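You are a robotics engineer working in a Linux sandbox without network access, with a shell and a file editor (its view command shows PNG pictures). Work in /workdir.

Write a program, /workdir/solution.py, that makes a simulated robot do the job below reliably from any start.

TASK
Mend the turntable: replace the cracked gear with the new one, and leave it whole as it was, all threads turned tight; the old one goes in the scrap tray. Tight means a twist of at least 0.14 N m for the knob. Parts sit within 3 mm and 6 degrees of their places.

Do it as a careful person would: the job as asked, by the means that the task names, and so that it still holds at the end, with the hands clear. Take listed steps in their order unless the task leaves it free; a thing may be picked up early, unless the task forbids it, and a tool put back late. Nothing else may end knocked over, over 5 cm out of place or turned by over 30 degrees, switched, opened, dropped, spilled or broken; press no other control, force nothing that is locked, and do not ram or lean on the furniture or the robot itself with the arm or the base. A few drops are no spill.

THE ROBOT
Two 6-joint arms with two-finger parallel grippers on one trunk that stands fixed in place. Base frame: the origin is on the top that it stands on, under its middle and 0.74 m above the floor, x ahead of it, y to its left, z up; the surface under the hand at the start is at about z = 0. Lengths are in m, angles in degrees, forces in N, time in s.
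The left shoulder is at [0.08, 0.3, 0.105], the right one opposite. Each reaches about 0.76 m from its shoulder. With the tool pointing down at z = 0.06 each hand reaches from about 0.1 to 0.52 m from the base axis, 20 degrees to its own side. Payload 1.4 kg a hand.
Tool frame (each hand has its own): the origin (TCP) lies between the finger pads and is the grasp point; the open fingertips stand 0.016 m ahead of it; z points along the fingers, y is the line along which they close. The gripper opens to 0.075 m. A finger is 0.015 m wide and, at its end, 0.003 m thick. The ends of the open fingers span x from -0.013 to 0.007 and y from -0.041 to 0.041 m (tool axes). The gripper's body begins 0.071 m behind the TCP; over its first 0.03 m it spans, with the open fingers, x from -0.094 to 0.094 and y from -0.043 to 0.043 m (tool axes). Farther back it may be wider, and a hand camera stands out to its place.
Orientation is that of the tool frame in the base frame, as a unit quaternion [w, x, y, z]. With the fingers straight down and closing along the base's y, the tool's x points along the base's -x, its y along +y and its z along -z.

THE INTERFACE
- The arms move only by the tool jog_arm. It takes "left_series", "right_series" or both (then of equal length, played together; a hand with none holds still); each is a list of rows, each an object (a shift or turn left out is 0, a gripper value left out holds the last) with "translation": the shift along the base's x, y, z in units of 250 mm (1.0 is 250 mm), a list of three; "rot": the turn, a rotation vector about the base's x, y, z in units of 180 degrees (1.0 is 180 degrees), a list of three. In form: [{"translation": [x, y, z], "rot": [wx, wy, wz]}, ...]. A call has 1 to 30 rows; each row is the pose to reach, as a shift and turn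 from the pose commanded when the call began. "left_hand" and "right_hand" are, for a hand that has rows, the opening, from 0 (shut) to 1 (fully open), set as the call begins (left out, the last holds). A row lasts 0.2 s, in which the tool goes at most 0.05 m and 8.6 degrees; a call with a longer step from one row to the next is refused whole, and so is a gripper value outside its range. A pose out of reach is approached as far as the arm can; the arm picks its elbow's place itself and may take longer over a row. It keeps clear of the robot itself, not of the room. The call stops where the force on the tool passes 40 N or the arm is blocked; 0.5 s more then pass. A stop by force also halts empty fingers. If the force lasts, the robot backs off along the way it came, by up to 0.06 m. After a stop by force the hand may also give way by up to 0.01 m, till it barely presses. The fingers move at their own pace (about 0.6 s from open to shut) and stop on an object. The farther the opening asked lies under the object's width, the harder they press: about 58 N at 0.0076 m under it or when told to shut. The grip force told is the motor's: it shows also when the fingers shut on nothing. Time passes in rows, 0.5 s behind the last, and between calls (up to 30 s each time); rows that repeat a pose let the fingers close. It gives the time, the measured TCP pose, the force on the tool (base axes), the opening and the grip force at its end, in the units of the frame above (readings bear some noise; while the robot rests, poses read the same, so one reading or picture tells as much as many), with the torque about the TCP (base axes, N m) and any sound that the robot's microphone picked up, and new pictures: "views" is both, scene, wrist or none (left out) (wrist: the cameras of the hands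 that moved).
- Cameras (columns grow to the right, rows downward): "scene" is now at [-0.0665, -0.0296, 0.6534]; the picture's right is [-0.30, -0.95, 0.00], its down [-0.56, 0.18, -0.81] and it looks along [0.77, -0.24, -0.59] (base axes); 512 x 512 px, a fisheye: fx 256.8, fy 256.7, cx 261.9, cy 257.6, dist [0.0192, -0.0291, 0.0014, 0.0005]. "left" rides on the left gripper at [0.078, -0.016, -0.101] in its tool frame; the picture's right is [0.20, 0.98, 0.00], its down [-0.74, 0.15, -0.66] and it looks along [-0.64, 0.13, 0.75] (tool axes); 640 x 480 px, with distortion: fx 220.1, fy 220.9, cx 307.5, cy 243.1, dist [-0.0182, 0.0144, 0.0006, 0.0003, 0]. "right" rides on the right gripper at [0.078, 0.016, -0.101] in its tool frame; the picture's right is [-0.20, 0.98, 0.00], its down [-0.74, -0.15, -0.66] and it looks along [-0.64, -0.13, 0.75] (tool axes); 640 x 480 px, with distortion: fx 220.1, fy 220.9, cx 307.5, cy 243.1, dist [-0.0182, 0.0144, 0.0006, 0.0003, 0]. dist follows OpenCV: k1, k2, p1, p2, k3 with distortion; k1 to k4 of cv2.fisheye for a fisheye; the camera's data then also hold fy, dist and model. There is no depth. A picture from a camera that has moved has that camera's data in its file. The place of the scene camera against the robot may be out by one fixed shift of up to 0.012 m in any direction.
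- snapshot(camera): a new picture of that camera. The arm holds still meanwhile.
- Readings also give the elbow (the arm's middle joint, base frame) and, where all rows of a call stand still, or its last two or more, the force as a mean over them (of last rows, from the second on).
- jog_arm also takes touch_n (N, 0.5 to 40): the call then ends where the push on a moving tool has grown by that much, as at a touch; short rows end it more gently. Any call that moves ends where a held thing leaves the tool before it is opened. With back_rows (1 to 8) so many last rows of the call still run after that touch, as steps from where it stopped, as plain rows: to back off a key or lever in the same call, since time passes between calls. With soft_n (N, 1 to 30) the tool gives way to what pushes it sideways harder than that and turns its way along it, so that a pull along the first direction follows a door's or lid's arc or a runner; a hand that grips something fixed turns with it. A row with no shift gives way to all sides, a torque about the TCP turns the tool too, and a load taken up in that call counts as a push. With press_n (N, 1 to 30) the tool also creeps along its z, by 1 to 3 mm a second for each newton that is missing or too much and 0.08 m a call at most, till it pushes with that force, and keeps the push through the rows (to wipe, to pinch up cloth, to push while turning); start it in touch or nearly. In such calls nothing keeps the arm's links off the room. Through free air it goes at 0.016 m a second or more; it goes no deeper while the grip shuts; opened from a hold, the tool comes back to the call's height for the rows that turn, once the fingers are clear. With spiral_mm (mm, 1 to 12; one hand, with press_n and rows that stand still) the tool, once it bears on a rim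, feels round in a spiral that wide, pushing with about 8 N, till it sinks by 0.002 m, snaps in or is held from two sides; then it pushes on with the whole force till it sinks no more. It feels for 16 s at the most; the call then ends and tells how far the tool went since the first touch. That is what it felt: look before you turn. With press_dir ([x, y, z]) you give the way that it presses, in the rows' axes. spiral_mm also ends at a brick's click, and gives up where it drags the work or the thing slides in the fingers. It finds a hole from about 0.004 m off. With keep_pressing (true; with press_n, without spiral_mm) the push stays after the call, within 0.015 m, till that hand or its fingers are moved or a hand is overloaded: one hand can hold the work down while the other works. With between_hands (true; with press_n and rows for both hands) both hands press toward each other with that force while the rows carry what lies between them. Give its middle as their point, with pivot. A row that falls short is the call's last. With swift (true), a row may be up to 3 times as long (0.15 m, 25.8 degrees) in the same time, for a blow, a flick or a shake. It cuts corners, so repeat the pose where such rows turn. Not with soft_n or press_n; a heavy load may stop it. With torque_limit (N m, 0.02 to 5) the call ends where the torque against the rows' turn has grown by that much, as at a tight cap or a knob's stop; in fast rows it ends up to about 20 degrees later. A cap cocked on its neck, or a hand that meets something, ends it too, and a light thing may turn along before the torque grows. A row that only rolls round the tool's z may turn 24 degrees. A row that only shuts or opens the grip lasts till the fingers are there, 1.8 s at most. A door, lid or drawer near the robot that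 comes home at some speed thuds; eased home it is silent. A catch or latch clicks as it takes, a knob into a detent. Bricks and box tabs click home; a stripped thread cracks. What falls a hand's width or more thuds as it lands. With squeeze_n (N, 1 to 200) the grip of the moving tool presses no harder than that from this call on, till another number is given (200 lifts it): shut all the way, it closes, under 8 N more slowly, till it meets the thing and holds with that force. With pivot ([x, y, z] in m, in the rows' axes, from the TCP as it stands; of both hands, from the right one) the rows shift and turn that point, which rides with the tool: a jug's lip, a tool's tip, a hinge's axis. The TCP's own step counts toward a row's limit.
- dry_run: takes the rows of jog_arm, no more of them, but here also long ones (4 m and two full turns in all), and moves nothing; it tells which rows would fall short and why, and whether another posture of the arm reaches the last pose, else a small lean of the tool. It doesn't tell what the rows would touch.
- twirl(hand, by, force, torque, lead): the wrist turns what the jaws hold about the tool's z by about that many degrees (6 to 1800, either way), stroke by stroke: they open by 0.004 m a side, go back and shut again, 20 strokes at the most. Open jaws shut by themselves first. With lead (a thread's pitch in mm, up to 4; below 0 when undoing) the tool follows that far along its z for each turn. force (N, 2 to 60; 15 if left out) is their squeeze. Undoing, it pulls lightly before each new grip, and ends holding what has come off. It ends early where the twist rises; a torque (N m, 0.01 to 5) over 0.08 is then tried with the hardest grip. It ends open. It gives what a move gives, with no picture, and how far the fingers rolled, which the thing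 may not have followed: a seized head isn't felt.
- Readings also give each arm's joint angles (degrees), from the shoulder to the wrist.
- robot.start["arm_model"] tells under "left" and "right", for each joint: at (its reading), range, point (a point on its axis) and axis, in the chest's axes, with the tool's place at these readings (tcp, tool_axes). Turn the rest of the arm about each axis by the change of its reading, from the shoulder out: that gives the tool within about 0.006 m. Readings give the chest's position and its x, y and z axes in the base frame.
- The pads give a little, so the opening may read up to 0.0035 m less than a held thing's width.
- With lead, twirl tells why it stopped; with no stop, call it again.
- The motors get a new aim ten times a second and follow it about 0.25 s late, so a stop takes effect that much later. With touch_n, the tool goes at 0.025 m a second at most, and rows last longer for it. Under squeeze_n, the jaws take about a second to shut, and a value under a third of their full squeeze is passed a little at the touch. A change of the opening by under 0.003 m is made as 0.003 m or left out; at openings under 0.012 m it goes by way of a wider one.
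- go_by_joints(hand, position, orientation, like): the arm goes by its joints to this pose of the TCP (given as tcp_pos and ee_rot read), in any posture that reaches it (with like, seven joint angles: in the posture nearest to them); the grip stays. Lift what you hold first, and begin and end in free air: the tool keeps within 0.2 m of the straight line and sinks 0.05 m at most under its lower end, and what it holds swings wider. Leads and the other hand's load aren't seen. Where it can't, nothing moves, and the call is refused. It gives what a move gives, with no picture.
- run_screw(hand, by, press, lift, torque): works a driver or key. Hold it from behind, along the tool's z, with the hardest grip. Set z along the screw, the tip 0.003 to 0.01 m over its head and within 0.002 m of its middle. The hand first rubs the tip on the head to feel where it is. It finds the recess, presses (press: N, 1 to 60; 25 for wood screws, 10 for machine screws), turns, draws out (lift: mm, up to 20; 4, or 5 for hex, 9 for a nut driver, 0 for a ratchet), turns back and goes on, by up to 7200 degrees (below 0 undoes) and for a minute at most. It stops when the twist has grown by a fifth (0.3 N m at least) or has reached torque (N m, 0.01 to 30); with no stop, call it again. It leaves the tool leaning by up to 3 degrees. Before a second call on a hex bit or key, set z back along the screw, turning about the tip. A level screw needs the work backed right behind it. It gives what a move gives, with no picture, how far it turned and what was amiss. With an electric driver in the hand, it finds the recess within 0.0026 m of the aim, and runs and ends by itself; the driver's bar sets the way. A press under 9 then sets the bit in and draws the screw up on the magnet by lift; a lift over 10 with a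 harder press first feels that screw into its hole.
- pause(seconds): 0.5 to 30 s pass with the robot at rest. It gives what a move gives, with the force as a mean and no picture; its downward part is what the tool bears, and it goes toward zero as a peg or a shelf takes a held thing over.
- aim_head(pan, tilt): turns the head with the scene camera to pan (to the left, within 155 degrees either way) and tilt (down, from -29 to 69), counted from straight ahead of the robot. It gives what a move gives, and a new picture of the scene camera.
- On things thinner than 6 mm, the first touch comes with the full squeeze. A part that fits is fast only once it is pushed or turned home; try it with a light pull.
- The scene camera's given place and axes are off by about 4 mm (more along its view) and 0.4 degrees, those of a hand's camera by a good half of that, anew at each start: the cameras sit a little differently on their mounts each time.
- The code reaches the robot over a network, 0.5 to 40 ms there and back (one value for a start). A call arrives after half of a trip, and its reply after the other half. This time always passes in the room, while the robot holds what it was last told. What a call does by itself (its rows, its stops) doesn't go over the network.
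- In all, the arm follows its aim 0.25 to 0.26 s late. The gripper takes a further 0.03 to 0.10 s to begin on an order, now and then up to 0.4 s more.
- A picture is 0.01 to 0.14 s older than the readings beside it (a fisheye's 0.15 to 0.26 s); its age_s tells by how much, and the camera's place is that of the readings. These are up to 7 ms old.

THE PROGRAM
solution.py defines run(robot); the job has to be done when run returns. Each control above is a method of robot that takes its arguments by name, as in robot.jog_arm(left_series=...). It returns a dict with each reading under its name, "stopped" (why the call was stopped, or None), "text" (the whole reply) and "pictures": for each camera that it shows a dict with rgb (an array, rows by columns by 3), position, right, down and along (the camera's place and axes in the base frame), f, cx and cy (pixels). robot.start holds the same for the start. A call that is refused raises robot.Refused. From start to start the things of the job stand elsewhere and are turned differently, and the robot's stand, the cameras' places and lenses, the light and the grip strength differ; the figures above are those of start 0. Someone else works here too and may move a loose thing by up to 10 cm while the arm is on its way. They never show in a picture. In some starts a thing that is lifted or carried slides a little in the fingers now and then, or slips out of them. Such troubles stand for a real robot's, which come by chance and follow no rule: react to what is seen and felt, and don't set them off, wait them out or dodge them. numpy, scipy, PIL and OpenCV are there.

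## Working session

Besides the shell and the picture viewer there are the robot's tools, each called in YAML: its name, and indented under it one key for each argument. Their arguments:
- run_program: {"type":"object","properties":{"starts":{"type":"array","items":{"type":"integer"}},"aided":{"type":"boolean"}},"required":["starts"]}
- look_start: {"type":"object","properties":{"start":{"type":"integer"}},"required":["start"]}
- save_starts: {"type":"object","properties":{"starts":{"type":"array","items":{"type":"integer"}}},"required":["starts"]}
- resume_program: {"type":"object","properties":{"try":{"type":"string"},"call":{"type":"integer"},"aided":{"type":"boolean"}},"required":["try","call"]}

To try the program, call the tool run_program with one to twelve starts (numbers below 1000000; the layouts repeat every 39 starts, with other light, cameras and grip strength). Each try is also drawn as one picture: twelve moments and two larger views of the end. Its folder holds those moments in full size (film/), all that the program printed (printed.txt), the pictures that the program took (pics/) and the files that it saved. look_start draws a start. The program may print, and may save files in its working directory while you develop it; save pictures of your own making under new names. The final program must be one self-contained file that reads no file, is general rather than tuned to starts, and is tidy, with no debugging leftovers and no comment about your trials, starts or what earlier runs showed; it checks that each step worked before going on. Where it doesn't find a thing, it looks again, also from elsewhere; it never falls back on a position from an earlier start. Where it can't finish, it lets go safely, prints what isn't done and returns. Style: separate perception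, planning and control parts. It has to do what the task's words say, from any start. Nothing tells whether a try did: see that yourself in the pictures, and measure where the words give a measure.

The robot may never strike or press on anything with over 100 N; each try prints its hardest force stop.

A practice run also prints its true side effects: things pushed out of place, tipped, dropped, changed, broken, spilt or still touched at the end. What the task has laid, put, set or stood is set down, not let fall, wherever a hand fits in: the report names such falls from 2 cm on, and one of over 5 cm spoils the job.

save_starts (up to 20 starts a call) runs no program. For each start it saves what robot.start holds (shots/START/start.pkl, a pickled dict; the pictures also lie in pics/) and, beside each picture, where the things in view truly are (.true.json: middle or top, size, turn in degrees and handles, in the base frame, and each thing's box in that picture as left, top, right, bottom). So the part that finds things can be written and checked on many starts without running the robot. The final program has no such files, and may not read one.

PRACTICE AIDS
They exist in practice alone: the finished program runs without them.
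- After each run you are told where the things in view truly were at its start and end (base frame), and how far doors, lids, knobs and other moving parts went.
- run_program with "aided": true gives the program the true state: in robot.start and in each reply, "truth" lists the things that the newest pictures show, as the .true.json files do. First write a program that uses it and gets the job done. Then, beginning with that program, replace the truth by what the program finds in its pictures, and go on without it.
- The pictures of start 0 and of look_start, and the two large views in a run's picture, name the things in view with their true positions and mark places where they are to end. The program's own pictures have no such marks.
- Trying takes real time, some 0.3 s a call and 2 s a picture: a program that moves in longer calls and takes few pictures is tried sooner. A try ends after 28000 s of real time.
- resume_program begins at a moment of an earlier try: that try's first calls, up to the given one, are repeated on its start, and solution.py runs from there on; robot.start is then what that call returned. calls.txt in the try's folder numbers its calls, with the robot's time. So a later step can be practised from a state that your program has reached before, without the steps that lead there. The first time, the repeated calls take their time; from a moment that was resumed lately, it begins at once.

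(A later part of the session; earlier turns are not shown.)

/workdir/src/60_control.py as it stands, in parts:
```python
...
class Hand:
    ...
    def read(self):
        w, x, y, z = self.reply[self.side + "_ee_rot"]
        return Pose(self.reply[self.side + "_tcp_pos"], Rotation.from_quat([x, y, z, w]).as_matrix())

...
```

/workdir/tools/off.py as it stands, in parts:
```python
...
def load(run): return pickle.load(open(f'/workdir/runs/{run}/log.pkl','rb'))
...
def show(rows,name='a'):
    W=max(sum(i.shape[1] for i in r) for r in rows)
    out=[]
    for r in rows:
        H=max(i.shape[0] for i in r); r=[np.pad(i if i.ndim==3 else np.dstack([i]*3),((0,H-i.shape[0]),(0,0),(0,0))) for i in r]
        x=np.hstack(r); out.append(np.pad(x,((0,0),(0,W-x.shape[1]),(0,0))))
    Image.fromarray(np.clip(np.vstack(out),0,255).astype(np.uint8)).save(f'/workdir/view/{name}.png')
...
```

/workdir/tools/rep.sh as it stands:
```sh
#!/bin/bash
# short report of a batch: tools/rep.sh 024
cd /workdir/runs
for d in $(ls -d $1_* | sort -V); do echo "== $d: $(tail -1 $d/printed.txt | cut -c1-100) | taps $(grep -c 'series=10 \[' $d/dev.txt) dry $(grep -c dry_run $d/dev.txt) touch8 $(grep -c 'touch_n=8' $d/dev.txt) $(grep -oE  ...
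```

run_program:
  starts: [36,38,41,70,101,102,103,104,105,106,107,108]
  aided: true

```text
start 36: the program ran to its end; ended at 395 s after 278 calls; force stops 0; side effects: none; picture: runs/027_start36/film.png
truly, at the start (base frame, m): new gear middle [0.177, -0.136, 0.01], turned 7.0 degrees; marker platter middle [0.277, -0.1, 0.077], turned -90.0 degrees; knob middle [0.277, -0.1, 0.098], turned -90.0 degrees; scrap tray top [0.253, -0.297, 0.004], turned -91.0 degrees; scrap tray middle [0.253, -0.297, 0.014], turned -91.0 degrees; leaflet middle [0.598, -0.17, 0.133], turned -92.0 degrees; rubber pad middle [0.367, -0.535, 0.012], turned -75.0 degrees; toothed rack middle [0.282, -0.576, 0.017], turned -85.0 degrees; pinion middle [0.217, -0.54, 0.009], turned 0.0 degrees; gripper finger middle [0.377, -0.615, 0.043], turned -100.0 degrees; servo middle [0.215, -0.62, 0.025], turned -78.0 degrees
truly, at the end (base frame, m): idler wheel middle [0.277, -0.136, 0.047], turned -90.0 degrees; marker platter middle [0.277, -0.1, 0.077], turned -90.0 degrees; knob middle [0.277, -0.1, 0.098], turned 47.0 degrees; cracked gear middle [0.254, -0.3, 0.014], turned -148.0 degrees; scrap tray top [0.253, -0.297, 0.004], turned -91.0 degrees; scrap tray middle [0.253, -0.297, 0.014], turned -91.0 degrees; rubber pad middle [0.367, -0.535, 0.012], turned -75.0 degrees; pinion middle [0.217, -0.54, 0.009], turned 0.0 degrees; toothed rack middle [0.282, -0.576, 0.017], turned -85.0 degrees; leaflet middle [0.598, -0.17, 0.133], turned -92.0 degrees; gripper finger middle [0.377, -0.615, 0.043], turned -100.0 degrees; servo middle [0.215, -0.62, 0.025], turned -78.0 degrees
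The turntable is mended.

start 38: the program ran to its end; ended at 533 s after 431 calls; force stops 0; side effects: none; picture: runs/027_start38/film.png
truly, at the start (base frame, m): new gear middle [0.182, -0.219, 0.01], turned 130.0 degrees; marker platter middle [0.277, -0.1, 0.077], turned -90.0 degrees; knob middle [0.277, -0.1, 0.098], turned -90.0 degrees; scrap tray top [0.33, -0.279, 0.004], turned -67.0 degrees; scrap tray middle [0.33, -0.279, 0.014], turned -67.0 degrees; leaflet middle [0.57, -0.165, 0.133], turned -99.0 degrees; rubber pad middle [0.367, -0.535, 0.012], turned -75.0 degrees; toothed rack middle [0.282, -0.576, 0.017], turned -85.0 degrees; pinion middle [0.217, -0.54, 0.009], turned 0.0 degrees; gripper finger middle [0.377, -0.615, 0.043], turned -100.0 degrees; servo middle [0.215, -0.62, 0.025], turned -78.0 degrees
truly, at the end (base frame, m): idler wheel middle [0.277, -0.136, 0.047], turned -90.0 degrees; marker platter middle [0.277, -0.1, 0.077], turned -90.0 degrees; knob middle [0.277, -0.1, 0.098], turned 32.0 degrees; cracked gear middle [0.332, -0.282, 0.014], turned -114.0 degrees; scrap tray top [0.33, -0.279, 0.004], turned -67.0 degrees; scrap tray middle [0.33, -0.279, 0.014], turned -67.0 degrees; rubber pad middle [0.367, -0.535, 0.012], turned -75.0 degrees; pinion middle [0.217, -0.54, 0.009], turned 0.0 degrees; toothed rack middle [0.282, -0.576, 0.017], turned -85.0 degrees; leaflet middle [0.57, -0.165, 0.133], turned -99.0 degrees; gripper finger middle [0.377, -0.615, 0.043], turned -100.0 degrees; servo middle [0.215, -0.62, 0.025], turned -78.0 degrees
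Trouble at 'fit the new gear': the new gear was not found at rest within reach.
Trouble at 'fit the new gear': the arm was stopped on its way.
The turntable is mended.

start 41: the program ran to its end; ended at 452 s after 319 calls; force stops 0; side effects: none; picture: runs/027_start41/film.png
truly, at the start (base frame, m): new gear middle [0.225, -0.348, 0.01], turned 72.0 degrees; marker platter middle [0.267, -0.158, 0.077], turned -45.0 degrees; knob middle [0.267, -0.158, 0.098], turned -45.0 degrees; scrap tray top [0.422, -0.306, 0.004], turned -62.0 degrees; scrap tray middle [0.422, -0.306, 0.014], turned -62.0 degrees; leaflet middle [0.485, -0.057, 0.133], turned -47.0 degrees; pinion middle [0.535, -0.511, 0.009], turned 45.0 degrees; rubber pad middle [0.638, -0.402, 0.012], turned -30.0 degrees; servo middle [0.591, -0.569, 0.025], turned -33.0 degrees; gripper finger middle [0.701, -0.451, 0.043], turned -55.0 degrees
truly, at the end (base frame, m): marker platter middle [0.267, -0.157, 0.077], turned -42.0 degrees; knob middle [0.267, -0.158, 0.098], turned -22.0 degrees; cracked gear middle [0.421, -0.304, 0.014], turned -67.0 degrees; scrap tray top [0.422, -0.306, 0.004], turned -62.0 degrees; scrap tray middle [0.422, -0.306, 0.014], turned -62.0 degrees; leaflet middle [0.485, -0.057, 0.133], turned -47.0 degrees; rubber pad middle [0.638, -0.402, 0.012], turned -30.0 degrees; servo middle [0.591, -0.569, 0.025], turned -33.0 degrees
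Trouble at 'put the cracked gear in the scrap tray': the arm was stopped on its way.
The turntable is mended.

start 70: the program ran to its end; ended at 396 s after 280 calls; force stops 0; side effects: none; picture: runs/027_start70/film.png
truly, at the start (base frame, m): new gear middle [0.149, -0.197, 0.01], turned -117.0 degrees; marker platter middle [0.196, -0.087, 0.077], turned -45.0 degrees; knob middle [0.196, -0.087, 0.098], turned -45.0 degrees; scrap tray top [0.264, -0.304, 0.004], turned 88.0 degrees; scrap tray middle [0.264, -0.304, 0.014], turned 88.0 degrees; leaflet middle [0.357, 0.035, 0.133], turned -44.0 degrees; pinion middle [0.465, -0.441, 0.009], turned 45.0 degrees; rubber pad middle [0.567, -0.331, 0.012], turned -30.0 degrees; toothed rack middle [0.536, -0.42, 0.017], turned -40.0 degrees; servo middle [0.52, -0.499, 0.025], turned -33.0 degrees; gripper finger middle [0.631, -0.38, 0.043], turned -55.0 degrees; slotted cover middle [0.758, -0.486, 0.004], turned -43.0 degrees
truly, at the end (base frame, m): idler wheel middle [0.221, -0.112, 0.047], turned -45.0 degrees; marker platter middle [0.196, -0.087, 0.077], turned -46.0 degrees; knob middle [0.196, -0.087, 0.098], turned 110.0 degrees; cracked gear middle [0.27, -0.31, 0.014], turned -164.0 degrees; scrap tray top [0.264, -0.304, 0.004], turned 88.0 degrees; scrap tray middle [0.264, -0.304, 0.014], turned 88.0 degrees; leaflet middle [0.357, 0.035, 0.133], turned -44.0 degrees; toothed rack middle [0.536, -0.42, 0.017], turned -40.0 degrees; rubber pad middle [0.567, -0.331, 0.012], turned -30.0 degrees; gripper finger middle [0.631, -0.38, 0.043], turned -55.0 degrees
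The turntable is mended.

start 101: the program ran to its end; ended at 416 s after 299 calls; force stops 0; side effects: none; picture: runs/027_start101/film.png
truly, at the start (base frame, m): new gear middle [0.16, -0.189, 0.01], turned -113.0 degrees; marker platter middle [0.277, -0.1, 0.077], turned -90.0 degrees; knob middle [0.277, -0.1, 0.098], turned -90.0 degrees; scrap tray top [0.243, -0.378, 0.004], turned 86.0 degrees; scrap tray middle [0.243, -0.378, 0.014], turned 86.0 degrees; rubber pad middle [0.367, -0.535, 0.012], turned -75.0 degrees; toothed rack middle [0.282, -0.576, 0.017], turned -85.0 degrees; leaflet middle [0.545, -0.004, 0.133], turned -88.0 degrees; pinion middle [0.217, -0.54, 0.009], turned 0.0 degrees; gripper finger middle [0.377, -0.615, 0.043], turned -100.0 degrees; servo middle [0.215, -0.62, 0.025], turned -78.0 degrees
truly, at the end (base frame, m): idler wheel middle [0.277, -0.136, 0.047], turned -90.0 degrees; marker platter middle [0.277, -0.1, 0.077], turned -90.0 degrees; knob middle [0.277, -0.1, 0.098], turned 66.0 degrees; cracked gear middle [0.241, -0.383, 0.014], turned -155.0 degrees; scrap tray top [0.243, -0.378, 0.004], turned 86.0 degrees; scrap tray middle [0.243, -0.378, 0.014], turned 86.0 degrees; rubber pad middle [0.367, -0.535, 0.012], turned -75.0 degrees; pinion middle [0.217, -0.54, 0.009], turned 0.0 degrees; toothed rack middle [0.282, -0.576, 0.017], turned -85.0 degrees; leaflet middle [0.545, -0.004, 0.133], turned -88.0 degrees; gripper finger middle [0.377, -0.615, 0.043], turned -100.0 degrees; servo middle [0.215, -0.62, 0.025], turned -78.0 degrees
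The turntable is mended.

start 102: the program ran to its end; ended at 393 s after 284 calls; force stops 0; side effects: none; picture: runs/027_start102/film.png
truly, at the start (base frame, m): new gear middle [0.268, -0.218, 0.011], turned -3.0 degrees; marker platter middle [0.277, -0.1, 0.077], turned -90.0 degrees; knob middle [0.277, -0.1, 0.098], turned -90.0 degrees; scrap tray top [0.345, -0.377, 0.004], turned 169.0 degrees; scrap tray middle [0.345, -0.377, 0.014], turned 169.0 degrees; rubber pad middle [0.367, -0.535, 0.012], turned -75.0 degrees; toothed rack middle [0.282, -0.576, 0.017], turned -85.0 degrees; pinion middle [0.217, -0.54, 0.009], turned 0.0 degrees; leaflet middle [0.559, 0.008, 0.133], turned -74.0 degrees; gripper finger middle [0.377, -0.615, 0.043], turned -100.0 degrees; servo middle [0.215, -0.62, 0.025], turned -78.0 degrees
truly, at the end (base frame, m): idler wheel middle [0.277, -0.136, 0.047], turned -90.0 degrees; marker platter middle [0.277, -0.1, 0.077], turned -90.0 degrees; knob middle [0.277, -0.1, 0.098], turned 12.0 degrees; cracked gear middle [0.348, -0.379, 0.014], turned -148.0 degrees; scrap tray top [0.345, -0.377, 0.004], turned 169.0 degrees; scrap tray middle [0.345, -0.377, 0.014], turned 169.0 degrees; rubber pad middle [0.367, -0.535, 0.012], turned -75.0 degrees; pinion middle [0.217, -0.54, 0.009], turned 0.0 degrees; toothed rack middle [0.282, -0.576, 0.017], turned -85.0 degrees; leaflet middle [0.559, 0.008, 0.133], turned -74.0 degrees; gripper finger middle [0.377, -0.615, 0.043], turned -100.0 degrees; servo middle [0.215, -0.62, 0.025], turned -78.0 degrees
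The turntable is mended.

start 103: the program ran to its end; ended at 392 s after 280 calls; force stops 0; side effects: none; picture: runs/027_start103/film.png
truly, at the start (base frame, m): new gear middle [0.356, -0.398, 0.01], turned 77.0 degrees; marker platter middle [0.267, -0.158, 0.077], turned -45.0 degrees; knob middle [0.267, -0.158, 0.098], turned -45.0 degrees; scrap tray top [0.478, -0.338, 0.004], turned -4.0 degrees; scrap tray middle [0.478, -0.338, 0.014], turned -4.0 degrees; leaflet middle [0.479, -0.021, 0.133], turned -47.0 degrees; pinion middle [0.535, -0.511, 0.009], turned 45.0 degrees; rubber pad middle [0.638, -0.402, 0.012], turned -30.0 degrees; servo middle [0.591, -0.569, 0.025], turned -33.0 degrees
truly, at the end (base frame, m): marker platter middle [0.266, -0.158, 0.077], turned -46.0 degrees; knob middle [0.267, -0.158, 0.098], turned 107.0 degrees; cracked gear middle [0.481, -0.342, 0.014], turned -55.0 degrees; scrap tray top [0.478, -0.338, 0.004], turned -4.0 degrees; scrap tray middle [0.478, -0.338, 0.014], turned -4.0 degrees; leaflet middle [0.479, -0.021, 0.133], turned -47.0 degrees; rubber pad middle [0.638, -0.402, 0.012], turned -30.0 degrees; servo middle [0.591, -0.569, 0.025], turned -33.0 degrees
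The turntable is mended.

start 104: the program ran to its end; ended at 400 s after 282 calls; force stops 0; side effects: none; picture: runs/027_start104/film.png
truly, at the start (base frame, m): new gear middle [0.307, -0.342, 0.01], turned -88.0 degrees; marker platter middle [0.267, -0.158, 0.077], turned -45.0 degrees; knob middle [0.267, -0.158, 0.098], turned -45.0 degrees; scrap tray top [0.456, -0.21, 0.004], turned -69.0 degrees; scrap tray middle [0.456, -0.21, 0.014], turned -69.0 degrees; pinion middle [0.535, -0.511, 0.009], turned 45.0 degrees; rubber pad middle [0.638, -0.402, 0.012], turned -30.0 degrees; toothed rack middle [0.606, -0.491, 0.017], turned -40.0 degrees; leaflet middle [0.487, 0.064, 0.133], turned -48.0 degrees; servo middle [0.591, -0.569, 0.025], turned -33.0 degrees; gripper finger middle [0.701, -0.451, 0.043], turned -55.0 degrees
truly, at the end (base frame, m): marker platter middle [0.267, -0.157, 0.077], turned -46.0 degrees; knob middle [0.267, -0.158, 0.098], turned 110.0 degrees; cracked gear middle [0.458, -0.206, 0.014], turned -66.0 degrees; scrap tray top [0.456, -0.21, 0.004], turned -69.0 degrees; scrap tray middle [0.456, -0.21, 0.014], turned -69.0 degrees; leaflet middle [0.487, 0.064, 0.133], turned -48.0 degrees; toothed rack middle [0.606, -0.491, 0.017], turned -40.0 degrees; rubber pad middle [0.638, -0.402, 0.012], turned -30.0 degrees; servo middle [0.591, -0.569, 0.025], turned -33.0 degrees
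The turntable is mended.

start 105: the program ran to its end; ended at 275 s after 226 calls; force stops 0; side effects: none; picture: runs/027_start105/film.png
truly, at the start (base frame, m): new gear middle [0.149, -0.195, 0.01], turned -15.0 degrees; marker platter middle [0.277, -0.1, 0.077], turned -90.0 degrees; knob middle [0.277, -0.1, 0.098], turned -90.0 degrees; scrap tray top [0.299, -0.307, 0.004], turned 7.0 degrees; scrap tray middle [0.299, -0.307, 0.014], turned 7.0 degrees; leaflet middle [0.548, -0.216, 0.133], turned -107.0 degrees; rubber pad middle [0.367, -0.535, 0.012], turned -75.0 degrees; toothed rack middle [0.282, -0.576, 0.017], turned -85.0 degrees; pinion middle [0.217, -0.54, 0.009], turned 0.0 degrees; gripper finger middle [0.377, -0.615, 0.043], turned -100.0 degrees; servo middle [0.215, -0.62, 0.025], turned -78.0 degrees
truly, at the end (base frame, m): idler wheel middle [0.277, -0.136, 0.047], turned -90.0 degrees; new gear middle [0.277, -0.1, 0.056], turned -6.0 degrees; marker platter middle [0.094, 0.067, 0.011], turned -47.0 degrees; knob middle [0.145, -0.101, 0.011], turned -19.0 degrees; cracked gear middle [0.295, -0.308, 0.014], turned -135.0 degrees; scrap tray top [0.299, -0.307, 0.004], turned 7.0 degrees; scrap tray middle [0.299, -0.307, 0.014], turned 7.0 degrees; leaflet middle [0.548, -0.216, 0.133], turned -107.0 degrees; rubber pad middle [0.367, -0.535, 0.012], turned -75.0 degrees; pinion middle [0.217, -0.54, 0.009], turned 0.0 degrees; toothed rack middle [0.282, -0.576, 0.017], turned -85.0 degrees; gripper finger middle [0.377, -0.615, 0.043], turned -100.0 degrees; servo middle [0.215, -0.62, 0.025], turned -78.0 degrees
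Trouble at 'fit the platter': the arm was stopped on its way.
Trouble at 'fit the platter': the arm was stopped on its way.
Trouble at 'fit the platter': the arm was stopped on its way.
Trouble at 'fit the platter': the arm was stopped on its way.
Trouble at 'fit the platter': the arm was stopped on its way.
Trouble at 'fit the platter': the arm was stopped on its way.
Not done: fit the platter, screw the knob on tight, check the turntable.

start 106: the program ran to its end; ended at 392 s after 285 calls; force stops 0; side effects: none; picture: runs/027_start106/film.png
truly, at the start (base frame, m): new gear middle [0.166, -0.176, 0.01], turned 152.0 degrees; marker platter middle [0.277, -0.1, 0.077], turned -90.0 degrees; knob middle [0.277, -0.1, 0.098], turned -90.0 degrees; scrap tray top [0.255, -0.298, 0.004], turned -90.0 degrees; scrap tray middle [0.255, -0.298, 0.014], turned -90.0 degrees; leaflet middle [0.597, -0.198, 0.133], turned -83.0 degrees; rubber pad middle [0.367, -0.535, 0.012], turned -75.0 degrees; toothed rack middle [0.282, -0.576, 0.017], turned -85.0 degrees; pinion middle [0.217, -0.54, 0.009], turned 0.0 degrees; gripper finger middle [0.377, -0.615, 0.043], turned -100.0 degrees; servo middle [0.215, -0.62, 0.025], turned -78.0 degrees
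truly, at the end (base frame, m): idler wheel middle [0.277, -0.136, 0.047], turned -90.0 degrees; marker platter middle [0.277, -0.1, 0.077], turned -90.0 degrees; knob middle [0.277, -0.1, 0.098], turned 38.0 degrees; cracked gear middle [0.255, -0.301, 0.014], turned -133.0 degrees; scrap tray top [0.255, -0.298, 0.004], turned -90.0 degrees; scrap tray middle [0.255, -0.298, 0.014], turned -90.0 degrees; rubber pad middle [0.367, -0.535, 0.012], turned -75.0 degrees; pinion middle [0.217, -0.54, 0.009], turned 0.0 degrees; toothed rack middle [0.282, -0.576, 0.017], turned -85.0 degrees; leaflet middle [0.597, -0.198, 0.133], turned -83.0 degrees; gripper finger middle [0.377, -0.615, 0.043], turned -100.0 degrees; servo middle [0.215, -0.62, 0.025], turned -78.0 degrees
The turntable is mended.

start 107: the program ran to its end; ended at 382 s after 277 calls; force stops 0; side effects: none; picture: runs/027_start107/film.png
truly, at the start (base frame, m): new gear middle [0.317, -0.344, 0.01], turned 146.0 degrees; marker platter middle [0.267, -0.158, 0.077], turned -45.0 degrees; knob middle [0.267, -0.158, 0.098], turned -45.0 degrees; scrap tray top [0.464, -0.318, 0.004], turned 10.0 degrees; scrap tray middle [0.464, -0.318, 0.014], turned 10.0 degrees; pinion middle [0.535, -0.511, 0.009], turned 45.0 degrees; rubber pad middle [0.638, -0.402, 0.012], turned -30.0 degrees; leaflet middle [0.44, 0.034, 0.133], turned -55.0 degrees; servo middle [0.591, -0.569, 0.025], turned -33.0 degrees; gripper finger middle [0.701, -0.451, 0.043], turned -55.0 degrees
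truly, at the end (base frame, m): marker platter middle [0.266, -0.158, 0.077], turned -45.0 degrees; knob middle [0.267, -0.158, 0.098], turned 99.0 degrees; cracked gear middle [0.472, -0.323, 0.014], turned -86.0 degrees; scrap tray top [0.464, -0.318, 0.004], turned 10.0 degrees; scrap tray middle [0.464, -0.318, 0.014], turned 10.0 degrees; leaflet middle [0.44, 0.034, 0.133], turned -55.0 degrees; pinion middle [0.535, -0.511, 0.009], turned 45.0 degrees; servo middle [0.591, -0.569, 0.025], turned -33.0 degrees
The turntable is mended.

start 108: the program ran to its end; ended at 395 s after 283 calls; force stops 0; side effects: none; picture: runs/027_start108/film.png
truly, at the start (base frame, m): new gear middle [0.253, 0.204, 0.01], turned 25.0 degrees; marker platter middle [0.277, 0.4, 0.077], turned -90.0 degrees; knob middle [0.277, 0.4, 0.098], turned -90.0 degrees; scrap tray top [0.393, 0.166, 0.004], turned -111.0 degrees; slotted cover middle [0.392, -0.28, 0.004], turned -88.0 degrees; leaflet middle [0.596, -0.28, 0.133], turned -90.0 degrees; gripper finger middle [0.377, -0.115, 0.043], turned -100.0 degrees; toothed rack middle [0.302, -0.484, 0.017], turned 95.0 degrees; servo middle [0.215, -0.12, 0.025], turned -78.0 degrees; rubber pad middle [0.367, -0.035, 0.012], turned -75.0 degrees; toothed rack middle [0.282, -0.076, 0.017], turned -85.0 degrees; leaflet middle [0.493, 0.488, 0.133], turned -89.0 degrees; pinion middle [0.217, -0.04, 0.009], turned 0.0 degrees
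truly, at the end (base frame, m): marker platter middle [0.277, 0.4, 0.077], turned -89.0 degrees; knob middle [0.277, 0.4, 0.098], turned 56.0 degrees; cracked gear middle [0.393, 0.166, 0.014], turned -167.0 degrees; scrap tray top [0.393, 0.166, 0.004], turned -111.0 degrees; slotted cover middle [0.392, -0.28, 0.004], turned -88.0 degrees; leaflet middle [0.596, -0.28, 0.133], turned -90.0 degrees; gripper finger middle [0.377, -0.115, 0.043], turned -100.0 degrees; scrap tray middle [0.393, 0.166, 0.014], turned -111.0 degrees; toothed rack middle [0.302, -0.484, 0.017], turned 95.0 degrees; leaflet middle [0.493, 0.488, 0.133], turned -89.0 degrees; servo middle [0.215, -0.12, 0.025], turned -78.0 degrees; rubber pad middle [0.367, -0.035, 0.012], turned -75.0 degrees; toothed rack middle [0.282, -0.076, 0.017], turned -85.0 degrees; pinion middle [0.217, -0.04, 0.009], turned 0.0 degrees
The turntable is mended.
```

```bash
cd /workdir && tools/rep.sh 027 | head -40; grep -n -A28 'STEP fit the platter' runs/027_start105/dev.txt | cut -c1-260 | head -60
```

```text
== 027_start36: The turntable is mended. | taps 1 dry 14 touch8 1 
== 027_start38: The turntable is mended. | taps 2 dry 66 touch8 7 
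      1 >> SETBACK 221 the new gear was not found at rest within reach
      1 >> SETBACK 251 the arm was stopped on its way
== 027_start41: The turntable is mended. | taps 4 dry 16 touch8 4       1 left the tool 
      1 >> SETBACK 146 the arm was stopped on its way
== 027_start70: The turntable is mended. | taps 1 dry 13 touch8 1 
== 027_start101: The turntable is mended. | taps 4 dry 14 touch8 3 
== 027_start102: The turntable is mended. | taps 2 dry 15 touch8 1 
== 027_start103: The turntable is mended. | taps 3 dry 13 touch8 1 
== 027_start104: The turntable is mended. | taps 3 dry 14 touch8 1 
== 027_start105: Not done: fit the platter, screw the knob on tight, check the turntable. | taps 1 dry 20 touch8 0       1 left the tool 
      6 >> SETBACK 199 the arm was stopped on its way
== 027_start106: The turntable is mended. | taps 1 dry 14 touch8 2 
== 027_start107: The turntable is mended. | taps 1 dry 13 touch8 1 
== 027_start108: The turntable is mended. | taps 4 dry 14 touch8 1 
194:>> STEP fit the platter 187 227s
195->> CHECKPOINT 187 7
196-  #188 228.2s series=1 hand=0.747 [278.7 -95.3 126.1 | 49.0 -3.9 2.4] F [-2.1, -1.8, -2.6] Mz -0.05 w 55.5 0.1
197-  #189 dry_run every row is in reach
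198-  #190 230.8s series=9 [148.2 68.6 73.8 | 65.2 -1.4 2.2] F [-2.6, -8.5, -1.6] Mz 0.06 w 55.5 0.1
199-> measure platter True [100.3 47.3 4.0 | 17.4 0.1 0.7] ([0.102, 0.044, 0.011], -72.0, 0)
200-  #192 dry_run every row is in reach
201-  #193 233.5s series=9 [97.1 52.1 72.8 | 116.2 -1.2 1.6] F [-0.6, 6.9, 0.5] Mz -0.06 w 55.5 0.1
202-> measure platter True [100.1 48.8 6.0 | 17.7 0.1 0.8] ([0.102, 0.044, 0.011], -72.0, 0)
203-  #195 234.8s series=3 [97.9 54.9 50.6 | 116.4 -1.7 1.2] F [-1.1, 0.3, 1.9] Mz -0.05 w 55.5 0.1
204-> measure platter True [100.1 48.3 5.0 | 17.5 0.0 0.7] ([0.102, 0.044, 0.011], -72.0, 0)
205-  #197 236.6s series=6 [98.1 54.9 31.4 | 117.1 -1.7 0.8] F [0.2, -1.1, 2.8] Mz -0.03 w 55.5 0.2
206-  #198 238.0s series=1 hand=0.0 [98.1 54.9 31.2 | 117.2 -1.6 0.6] F [0.9, -1.4, 2.7] Mz -0.06 w 38.2 55.3
207-  #199 240.9s series=16 touch_n=25 [96.2 59.9 65.0 | 117.1 -2.3 0.0] F [-1.2, 4.9, -1.0] Mz -0.04 w 38.2 55.9 stopped in row 8: TOUCH; aim on line
208->> SETBACK 199 the arm was stopped on its way
209-  #200 242.4s series=8 touch_n=25 [96.6 60.4 68.2 | 116.9 -2.1 0.1] F [-0.7, 5.8, -0.5] Mz -0.02 w 38.5 56.4 stopped in row 3: TOUCH; aim on line
210:>> STEP fit the platter 200 242s
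211->> CHECKPOINT 200 7
212-  #201 243.9s series=8 touch_n=25 [96.5 60.4 71.8 | 116.9 -2.1 0.1] F [-1.0, 5.6, -0.1] Mz 0.0 w 38.5 56.1 stopped in row 3: TOUCH; aim on line
213->> SETBACK 201 the arm was stopped on its way
214-  #202 245.4s series=8 touch_n=25 [95.8 60.6 76.3 | 116.9 -2.2 0.1] F [0.0, 5.3, 0.6] Mz -0.01 w 38.7 56.3 stopped in row 3: TOUCH; aim on line
215:>> STEP fit the platter 202 245s
216->> CHECKPOINT 202 7
217-  #203 247.1s series=11 touch_n=25 [96.5 60.7 97.8 | 117.0 -2.2 0.1] F [-0.4, -1.8, -2.6] Mz 0.01 w 0.0 42.9 stopped in row 4: the held thing left the tool; the commanded pose is now the measured one
218->> SETBACK 203 the arm was stopped on its way
219-  #204 248.2s series=1 hand=0.6 [96.2 60.8 97.4 | 117.0 -2.2 0.1] F [-0.1, 1.2, 0.7] Mz 0.04 w 44.5 0.0
220-  #205 249.4s series=3 [96.4 61.2 122.3 | 117.1 -2.5 -0.1] F [-0.4, -5.8, -2.1] Mz -0.01 w 44.5 0.1
221:>> STEP fit the platter 205 249s
222->> CHECKPOINT 205 7
223-  #206 250.3s series=1 hand=0.747 [96.6 60.4 122.4 | 117.0 -2.4 0.0] F [0.4, 6.5, 1.4] Mz 0.0 w 56.5 0.0
224-  #207 dry_run every row is in reach
225-  #208 251.9s series=4 [97.2 61.2 135.3 | 131.6 -1.7 0.2] F [1.0, -0.5, -2.1] Mz -0.09 w 56.5 0.0
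226-> measure platter True [93.9 58.6 6.0 | 23.9 -0.0 0.7] ([0.096, 0.054, 0.011], -66.0, 0)
227-  #210 dry_run every row is in reach
228-  #211 253.7s series=4 [92.4 62.1 75.7 | 133.0 -1.5 0.4] F [-0.6, 0.9, 0.5] Mz -0.06 w 56.5 0.1
229-> measure platter True [94.0 59.1 5.1 | 23.8 0.1 0.8] ([0.096, 0.054, 0.011], -66.0, 0)
230-  #213 254.9s series=3 [91.7 64.3 49.6 | 133.0 -1.5 0.3] F [-0.3, 0.5, 1.8] Mz -0.05 w 56.5 0.1
231-> measure platter True [93.5 59.1 5.4 | 23.8 0.1 0.9] ([0.096, 0.054, 0.011], -66.0, 0)
232-  #215 256.7s series=6 [90.9 67.3 32.5 | 133.3 -2.0 0.2] F [0.6, -0.9, 1.5] Mz -0.06 w 56.5 0.0
233-  #216 258.1s series=1 hand=0.0 [91.1 66.7 31.5 | 133.4 -2.0 0.3] F [-1.1, -0.2, 3.2] Mz -0.08 w 39.0 56.2
234-  #217 260.8s series=16 touch_n=25 [90.0 69.5 62.2 | 133.4 -2.2 0.6] F [-0.3, 3.8, -0.4] Mz -0.02 w 39.5 56.4 stopped in row 7: TOUCH; aim on line
235->> SETBACK 217 the arm was stopped on its way
236-  #218 262.2s series=12 touch_n=25 [89.5 69.2 63.0 | 133.2 -2.3 1.0] F [-0.7, 7.5, -1.0] Mz -0.02 w 39.8 56.0 stopped in row 3: TOUCH; aim on line
237:>> STEP fit the platter 218 262s
238->> CHECKPOINT 218 7
239-  #219 263.7s series=11 touch_n=25 [88.1 68.9 65.9 | 133.1 -2.4 1.2] F [-0.1, 6.1, 0.1] Mz -0.05 w 40.0 55.8 stopped in row 3: TOUCH; aim on line
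240->> SETBACK 219 the arm was stopped on its way
241-  #220 265.2s series=11 touch_n=25 [87.7 69.2 69.4 | 133.0 -2.4 1.3] F [-0.4, 5.3, -0.6] Mz -0.05 w 40.3 55.4 stopped in row 3: TOUCH; aim on line
242:>> STEP fit the platter 220 265s
243->> CHECKPOINT 220 7
244-  #221 266.8s series=11 touch_n=25 [88.5 70.3 78.4 | 133.1 -2.8 1.0] F [-0.7, 0.3, 1.6] Mz 0.0 w 11.5 0.1 stopped in row 4: TOUCH; aim on line
245->> SETBACK 221 the arm was stopped on its way
246-  #222 267.8s series=1 hand=0.6 [88.7 70.9 77.9 | 133.1 -2.9 0.9] F [-0.2, -3.4, 2.5] Mz 0.0 w 45.0 0.0
247-  #223 268.9s series=3 [89.0 73.7 100.5 | 133.2 -3.3 0.5] F [0.0, -3.2, -2.4] Mz -0.02 w 45.0 0.0
248-> knob [142.6 -98.8 3.0 | 82.1 0.1 0.4] platt [90.8 63.6 52.2 | 23.4 0.9 1.5] crack [292.0 -309.6 1.7 | -38.9 0.0 0.9] new g [274.2 -99.5 48.9 | 7.7 -0.1 -0.1] tray [291.0 -309.1 0.0 | 90.0 0.0 0.0] housing [276.2 -99.3 0.0 | 0.0 0.0 0.0]
249-  #224 270.1s series=3 [89.6 75.8 130.1 | 133.2 -3.7 0.2] F [-0.7, -8.2, -3.6] Mz 0.0 w 45.0 0.0
250-  #225 dry_run every row is in reach
251-  #226 274.6s series=19 [304.9 -300.2 139.9 | 4.1 -1.2 1.2] F [0.9, 0.4, -2.5] Mz 0.07 w 45.0 0.1
```

View /workdir/runs/027_start105/film.png

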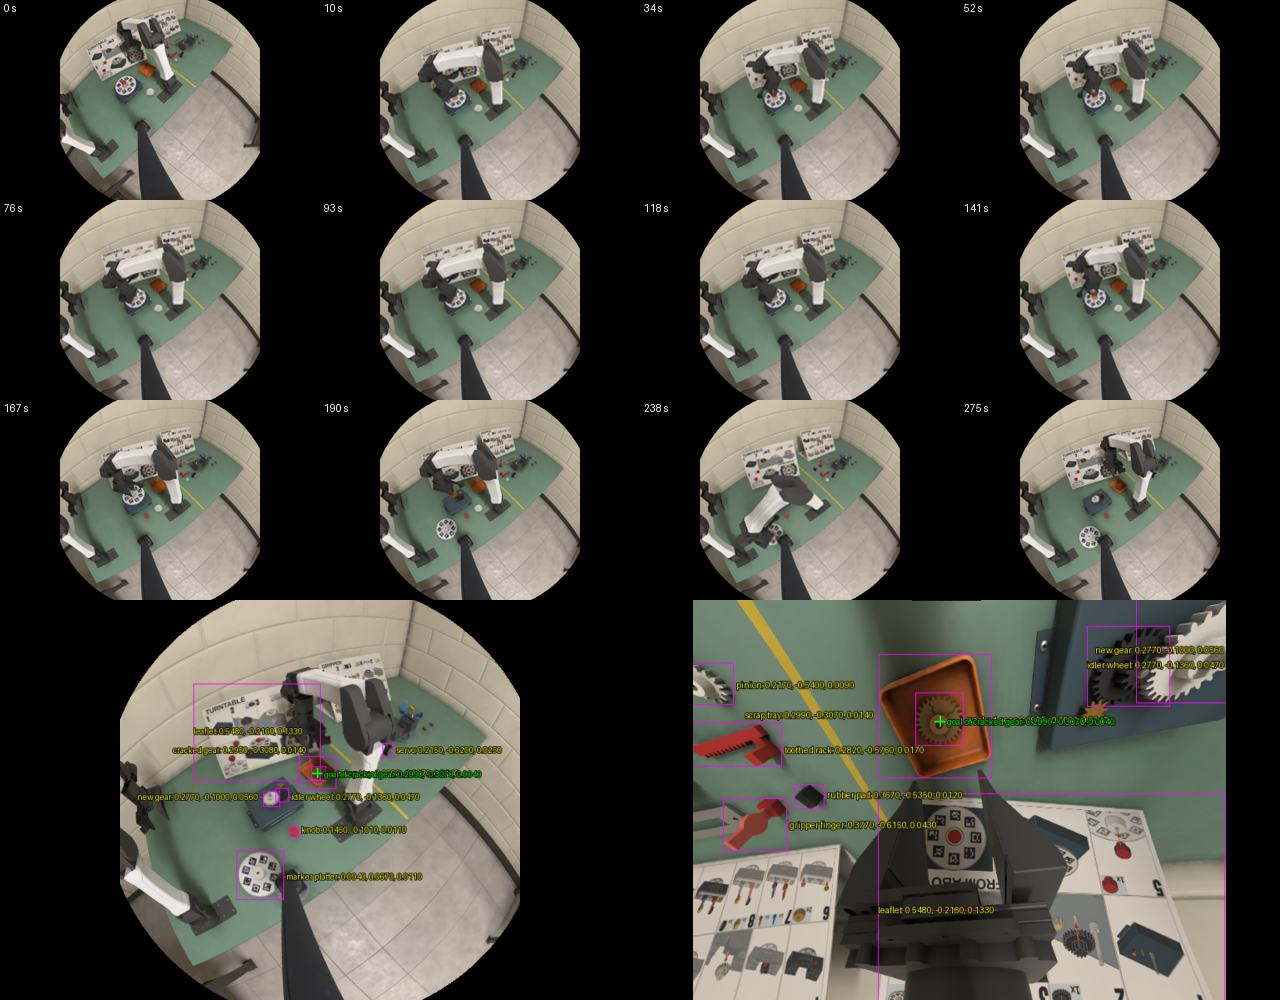

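```bash
cd /workdir && grep -A22 'STEP put the platter aside' runs/027_start105/dev.txt | cut -c1-230; ls runs/027_start105/pics | tail -22 | grep png; cat tools/off.py | head -70
```

```text
>> STEP put the platter aside 118 157s
>> CHECKPOINT 118 3
  #119 158.1s series=1 hand=0.747 [142.0 -90.1 66.8 | 85.4 -1.9 1.4] F [2.1, 0.4, -1.3] Mz 0.07 w 56.0 0.0
  #120 dry_run every row is in reach
  #121 160.4s series=7 [278.7 -93.3 133.8 | 46.6 -1.7 1.3] F [-3.5, -2.8, -1.8] Mz 0.07 w 56.0 0.0
> measure platter True [275.3 -99.8 66.3 | -0.3 0.1 -0.1] ([0.277, -0.1, 0.077], -90.0, 0)
  #123 161.6s series=3 [276.1 -96.4 109.5 | 46.3 -0.8 1.4] F [2.6, 1.4, 1.0] Mz 0.0 w 56.0 0.0
> measure platter True [276.1 -99.8 66.0 | -0.5 -0.0 0.1] ([0.277, -0.1, 0.077], -90.0, 0)
  #125 163.4s series=6 [278.7 -94.8 94.2 | 46.1 -1.4 1.4] F [-0.2, -0.9, 2.2] Mz 0.0 w 56.0 0.2
  #126 164.8s series=1 hand=0.0 [278.8 -94.7 93.9 | 46.1 -1.4 1.4] F [-2.9, -3.6, 1.7] Mz -0.04 w 38.7 56.2
  #127 167.3s series=7 touch_n=25 [280.2 -93.6 132.0 | 46.3 -1.6 1.4] F [-0.3, -1.3, -3.6] Mz 0.0 w 38.7 56.1
> grip platter True [1.1 0.8 25.6 | 43.0 0.3 0.1] at [277.1 -97.9 104.0 | -0.3 -0.1 0.2] ([0.279, -0.098, 0.114], -90.0, 0)
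  #130 dry_run every row is in reach
  #131 170.9s series=13 [152.7 69.5 73.0 | 65.0 -1.1 1.7] F [-2.1, -8.5, -3.8] Mz 0.04 w 38.7 55.6
> grip platter True [1.5 -0.1 25.5 | 43.0 0.3 0.1] at [152.8 63.9 44.7 | 18.4 0.1 0.2] ([0.154, 0.061, 0.051], -71.0, 1)
  #133 172.1s series=3 [152.6 69.0 51.1 | 64.9 -1.0 1.8] F [-0.6, 0.4, 1.1] Mz 0.06 w 38.7 55.6
  #134 173.2s series=3 [151.9 68.9 47.0 | 64.4 -1.0 1.6] F [0.6, -1.3, 1.4] Mz 0.07 w 38.7 55.5
  #135 175.0s series=10 touch_n=9 [150.5 68.8 33.3 | 64.4 -0.9 2.1] F [-2.4, -6.3, -2.4] Mz 0.02 w 38.7 55.6 stopped in row 6: TOUCH; aim on line
  #136 176.0s series=1 hand=0.747 [151.9 68.2 32.9 | 64.3 -1.0 1.4] F [-1.2, -3.8, -2.9] Mz 0.09 w 55.8 0.2
  #137 177.2s series=3 [153.8 68.8 69.5 | 64.2 -1.0 0.9] F [1.1, 0.7, -2.8] Mz 0.05 w 55.8 0.1
> measure platter True [150.7 63.5 4.9 | 17.6 -0.1 0.7] ([0.153, 0.06, 0.011], -72.0, 0)
> knob [142.6 -98.8 3.0 | 82.1 0.1 0.4] platt [150.7 63.5 4.9 | 17.6 -0.1 0.7] crack None new g [146.3 -194.1 -0.5 | -1.5 0.9 0.2] tray [303.0 -306.1 0.0 | 10.0 0.0 0.0] housing [276.2 -99.3 0.0 | 0.0 0.0 0.0]
>> STEP grip the cracked gear 138 177s
188_right.png
198_right.png
200_right.png
207_right.png
215_right.png
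219_right.png
222_right.png
224_right.png
239_right.png
242_right.png
244_right.png
import glob,pickle,sys,os,json
_src=''.join(open(f).read() for f in sorted(glob.glob('/workdir/src/*.py')))
exec(compile(_src,'src','exec'))
from PIL import Image
np.set_printoptions(precision=4,suppress=True,linewidth=200)
def fmt(T): return '[%.1f %.1f %.1f | %.1f %.1f %.1f]'%(*(T.p*1e3),*Rotation.from_matrix(T.R@(FINGERS_DOWN if T.R[2,2]<0 else np.eye(3))).as_euler('ZYX',degrees=True))
def load(run): return pickle.load(open(f'/workdir/runs/{run}/log.pkl','rb'))
def shot(s): return pickle.load(open(f'/workdir/shots/{s}/start.pkl','rb'))
def truth(s):
    th={}
    for c in ('scene','left','right'):
        for t in json.load(open(f'/workdir/shots/{s}/pics/000_{c}.true.json'))['things']:
            if 'centre' in t and (t['name']!='leaflet' or 'leaflet' not in th or abs(t['centre'][1]-th['marker platter']['centre'][1])<abs(th['leaflet']['centre'][1]-th['marker platter']['centre'][1])): th[t['name']]=t
    return th
STARTS=[s for s in range(39) if s not in(7,8)]
def show(rows,name='a'):
    W=max(sum(i.shape[1] for i in r) for r in rows)
    out=[]
    for r in rows:
        H=max(i.shape[0] for i in r); r=[np.pad(i if i.ndim==3 else np.dstack([i]*3),((0,H-i.shape[0]),(0,0),(0,0))) for i in r]
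        x=np.hstack(r); out.append(np.pad(x,((0,0),(0,W-x.shape[1]),(0,0))))
    Image.fromarray(np.clip(np.vstack(out),0,255).astype(np.uint8)).save(f'/workdir/view/{name}.png')
def top(v,frame,half,step): return v.sample(v.rgb,plane_grid(frame,half,step))[::-1,::-1].copy()
class Run:
    def __init__(s,name,side=None,cal=5):
        s.L=L=load(name)
        s.side=side or [l[1]['camera'] for l in L if l[0]=='snapshot' and l[1]['camera']!='scene'][0]
        s.snaps=[i for i,l in enumerate(L) if l[0]=='snapshot' and l[1]['camera']==s.side]
        s.m=ArmModel(L[0][2],s.side); t=truth(int(name.split('start')[1])%39)['marker platter']
        s.platter=level(at_height(t['centre'],PLATTER.seat),t['yaw']+90); S=[]
        for i in s.snaps[(2 if int(name[:3])>23 else 0):][:cal]:
            v=s.view(i); p=find_platter(v,[s.platter],0.06)
            if p is None: continue
            S.append((s.q(i),v.told,v.pose.inverse()@p)); s.platter=s.m.calibrate(S,s.platter)
    def rep(s,i):
        while s.side+'_joint angles' not in s.L[i][2]: i-=1
        return s.L[i][2]
    def q(s,i): return np.array(s.rep(i)[s.side+'_joint angles'])[JOINTS]
    def tool(s,i):
        r=s.rep(i); w,x,y,z=r[s.side+'_ee_rot']; return s.m.error(s.q(i))@Pose(r[s.side+'_tcp_pos'],Rotation.from_quat([x,y,z,w]).as_matrix())
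    def view(s,i):
        P=s.L[i][2]['pictures']
        if s.side not in P: return View(P['scene'])
        v=View(P[s.side]); v.pose=s.m.error(s.q(i))@v.told@s.m.mount_error; return v
    def true(s,i,name):
        for t in s.L[i][2].get('truth',[]):
            if t['name']==name and 'centre' in t: return t
import re
def parse(s):
    a=[float(x) for x in re.findall(r'-?[\d.]+',s)]; return Pose(np.array(a[:3])*1e-3,Rotation.from_euler('ZYX',a[3:6],degrees=True).as_matrix())
def events(run,pat):
    """(index of the picture's call, line) for the dev lines that match"""
    L=load(run); n=0; out=[]
    for l in open(f'/workdir/runs/{run}/dev.txt'):
        m=re.match(r'  #(\d+)',l)
        if m: n=int(m.group(1))
        elif re.search(pat,l):
            i=n+1
            while i<len(L) and L[i][0]=='snapshot' and L[i][1]['camera']=='scene': i+=1
            out.append((i,l.strip()))
    return out
def state(run,n):
    class U(pickle.Unpickler):
        def persistent_load(s,n): return None if n=='robot' else globals()[n]
    return U(open(f'/workdir/runs/{run}/state_{n}.pkl','rb')).load()[0]
def states(run): return sorted(int(f.split('_')[-1][:-4]) for f in glob.glob(f'/workdir/runs/{run}/state_*.pkl'))
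def chart(job,marks=(),without=None,k=2):
    w=job.work; h=w.heights(without); im=cv2.applyColorMap(np.uint8(np.clip(h/0.2,0,1)**0.7*255),cv2.COLORMAP_TURBO)[...,::-1].copy()
    for p in list(marks)+[w.foot]:
        i,j=np.round((p[:2]-w.foot[:2]+w.HALF)/w.STEP).astype(int); cv2.circle(im,(int(j),int(i)),2,(255,255,255),-1)
```

```bash
cd /workdir && cat > /tmp/a.py <<'E'
exec(open('tools/off.py').read())
L=load('027_start105')
print([ (i,l[1]['camera']) for i,l in enumerate(L) if l[0]=='snapshot' and i>180])
ims=[L[i][2]['pictures']['right']['rgb'] for i in (191,194,196,209)]
show([ims[:2],ims[2:]])
for i in (199,200,203,221): print(L[i][2]['text'][-700:]); print()
E
python3 /tmp/a.py | cut -c1-400 | head -60
```

```text
[(187, 'right'), (191, 'right'), (194, 'right'), (196, 'right'), (209, 'right'), (212, 'right'), (214, 'right')]
t_elbow: [0.1911, 0.2988, 0.3451]
right_tcp_pos: [0.0962, 0.0599, 0.065]
right_ee_rot: [-0.01, 0.853, -0.522, -0.017]
right_contact_force: [-1.2, 4.9, -1.0]
right_moment: [-0.05, -0.02, -0.04]
right_width: 0.0382
right_gripper_force: 55.9
right_joint angles: [87.2, 27.3, 0.0, 83.9, 66.9, 88.7, -29.8]
right_elbow: [0.0669, -0.1588, 0.3398]
right joints allow a turn about the tool's z of: [150.0, -60.0]
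chest position: [-0.0, -0.0001, 0.1051]
chest axes: [[1.0, 0.0, 0.0], [0.0, 1.0, 0.0], [0.0, 0.0, 1.0]]
head pan, tilt: [-36.9, 59.9]
stopped in row 8 (right hand): the force on the tool changed by as much as was asked; the commanded pose now lies on the row's line, as far along as the tool got

elbow: [0.1911, 0.2988, 0.3451]
right_tcp_pos: [0.0966, 0.0604, 0.0682]
right_ee_rot: [-0.009, 0.852, -0.523, -0.016]
right_contact_force: [-0.7, 5.8, -0.5]
right_moment: [-0.04, -0.03, -0.02]
right_width: 0.0385
right_gripper_force: 56.4
right_joint angles: [87.1, 27.5, 0.0, 82.9, 67.8, 88.8, -29.8]
right_elbow: [0.0669, -0.1578, 0.3389]
right joints allow a turn about the tool's z of: [150.0, -60.0]
chest position: [-0.0, -0.0001, 0.1051]
chest axes: [[1.0, 0.0, 0.0], [0.0, 1.0, 0.0], [0.0, 0.0, 1.0]]
head pan, tilt: [-36.9, 59.9]
stopped in row 3 (right hand): the force on the tool changed by as much as was asked; the commanded pose now lies on the row's line, as far along as the tool got

left_joint angles: [0.2, 24.8, 0.0, 73.0, 81.8, 89.4, 0.6]
left_elbow: [0.1911, 0.2988, 0.3451]
right_tcp_pos: [0.0965, 0.0607, 0.0978]
right_ee_rot: [-0.009, 0.852, -0.522, -0.017]
right_contact_force: [-0.4, -1.8, -2.6]
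right_moment: [0.08, 0.01, 0.01]
right_width: 0.0
right_gripper_force: 42.9
right_joint angles: [87.2, 27.0, 0.0, 76.9, 74.2, 88.9, -29.8]
right_elbow: [0.067, -0.1599, 0.3398]
right joints allow a turn about the tool's z of: [150.0, -90.0]
chest position: [-0.0, -0.0001, 0.1051]
chest axes: [[1.0, 0.0, 0.0], [0.0, 1.0, 0.0], [0.0, 0.0, 1.0]]
head pan, tilt: [-36.9, 59.9]
stopped in row 4 (right hand): the held thing left the tool; the commanded pose is now the measured one


left_elbow: [0.1911, 0.2988, 0.3451]
right_tcp_pos: [0.0885, 0.0703, 0.0784]
right_ee_rot: [-0.002, 0.917, -0.398, -0.026]
right_contact_force: [-0.7, 0.3, 1.6]
right_moment: [-0.05, 0.02, 0.0]
right_width: 0.0115
right_gripper_force: 0.1
right_joint angles: [89.1, 28.3, 0.0, 79.3, 71.1, 87.3, -44.0]
right_elbow: [0.062, -0.1551, 0.3381]
right joints allow a turn about the tool's z of: [170.0, -70.0]
chest position: [-0.0, -0.0001, 0.1051]
chest axes: [[1.0, 0.0, 0.0], [0.0, 1.0, 0.0], [0.0, 0.0, 1.0]]
```

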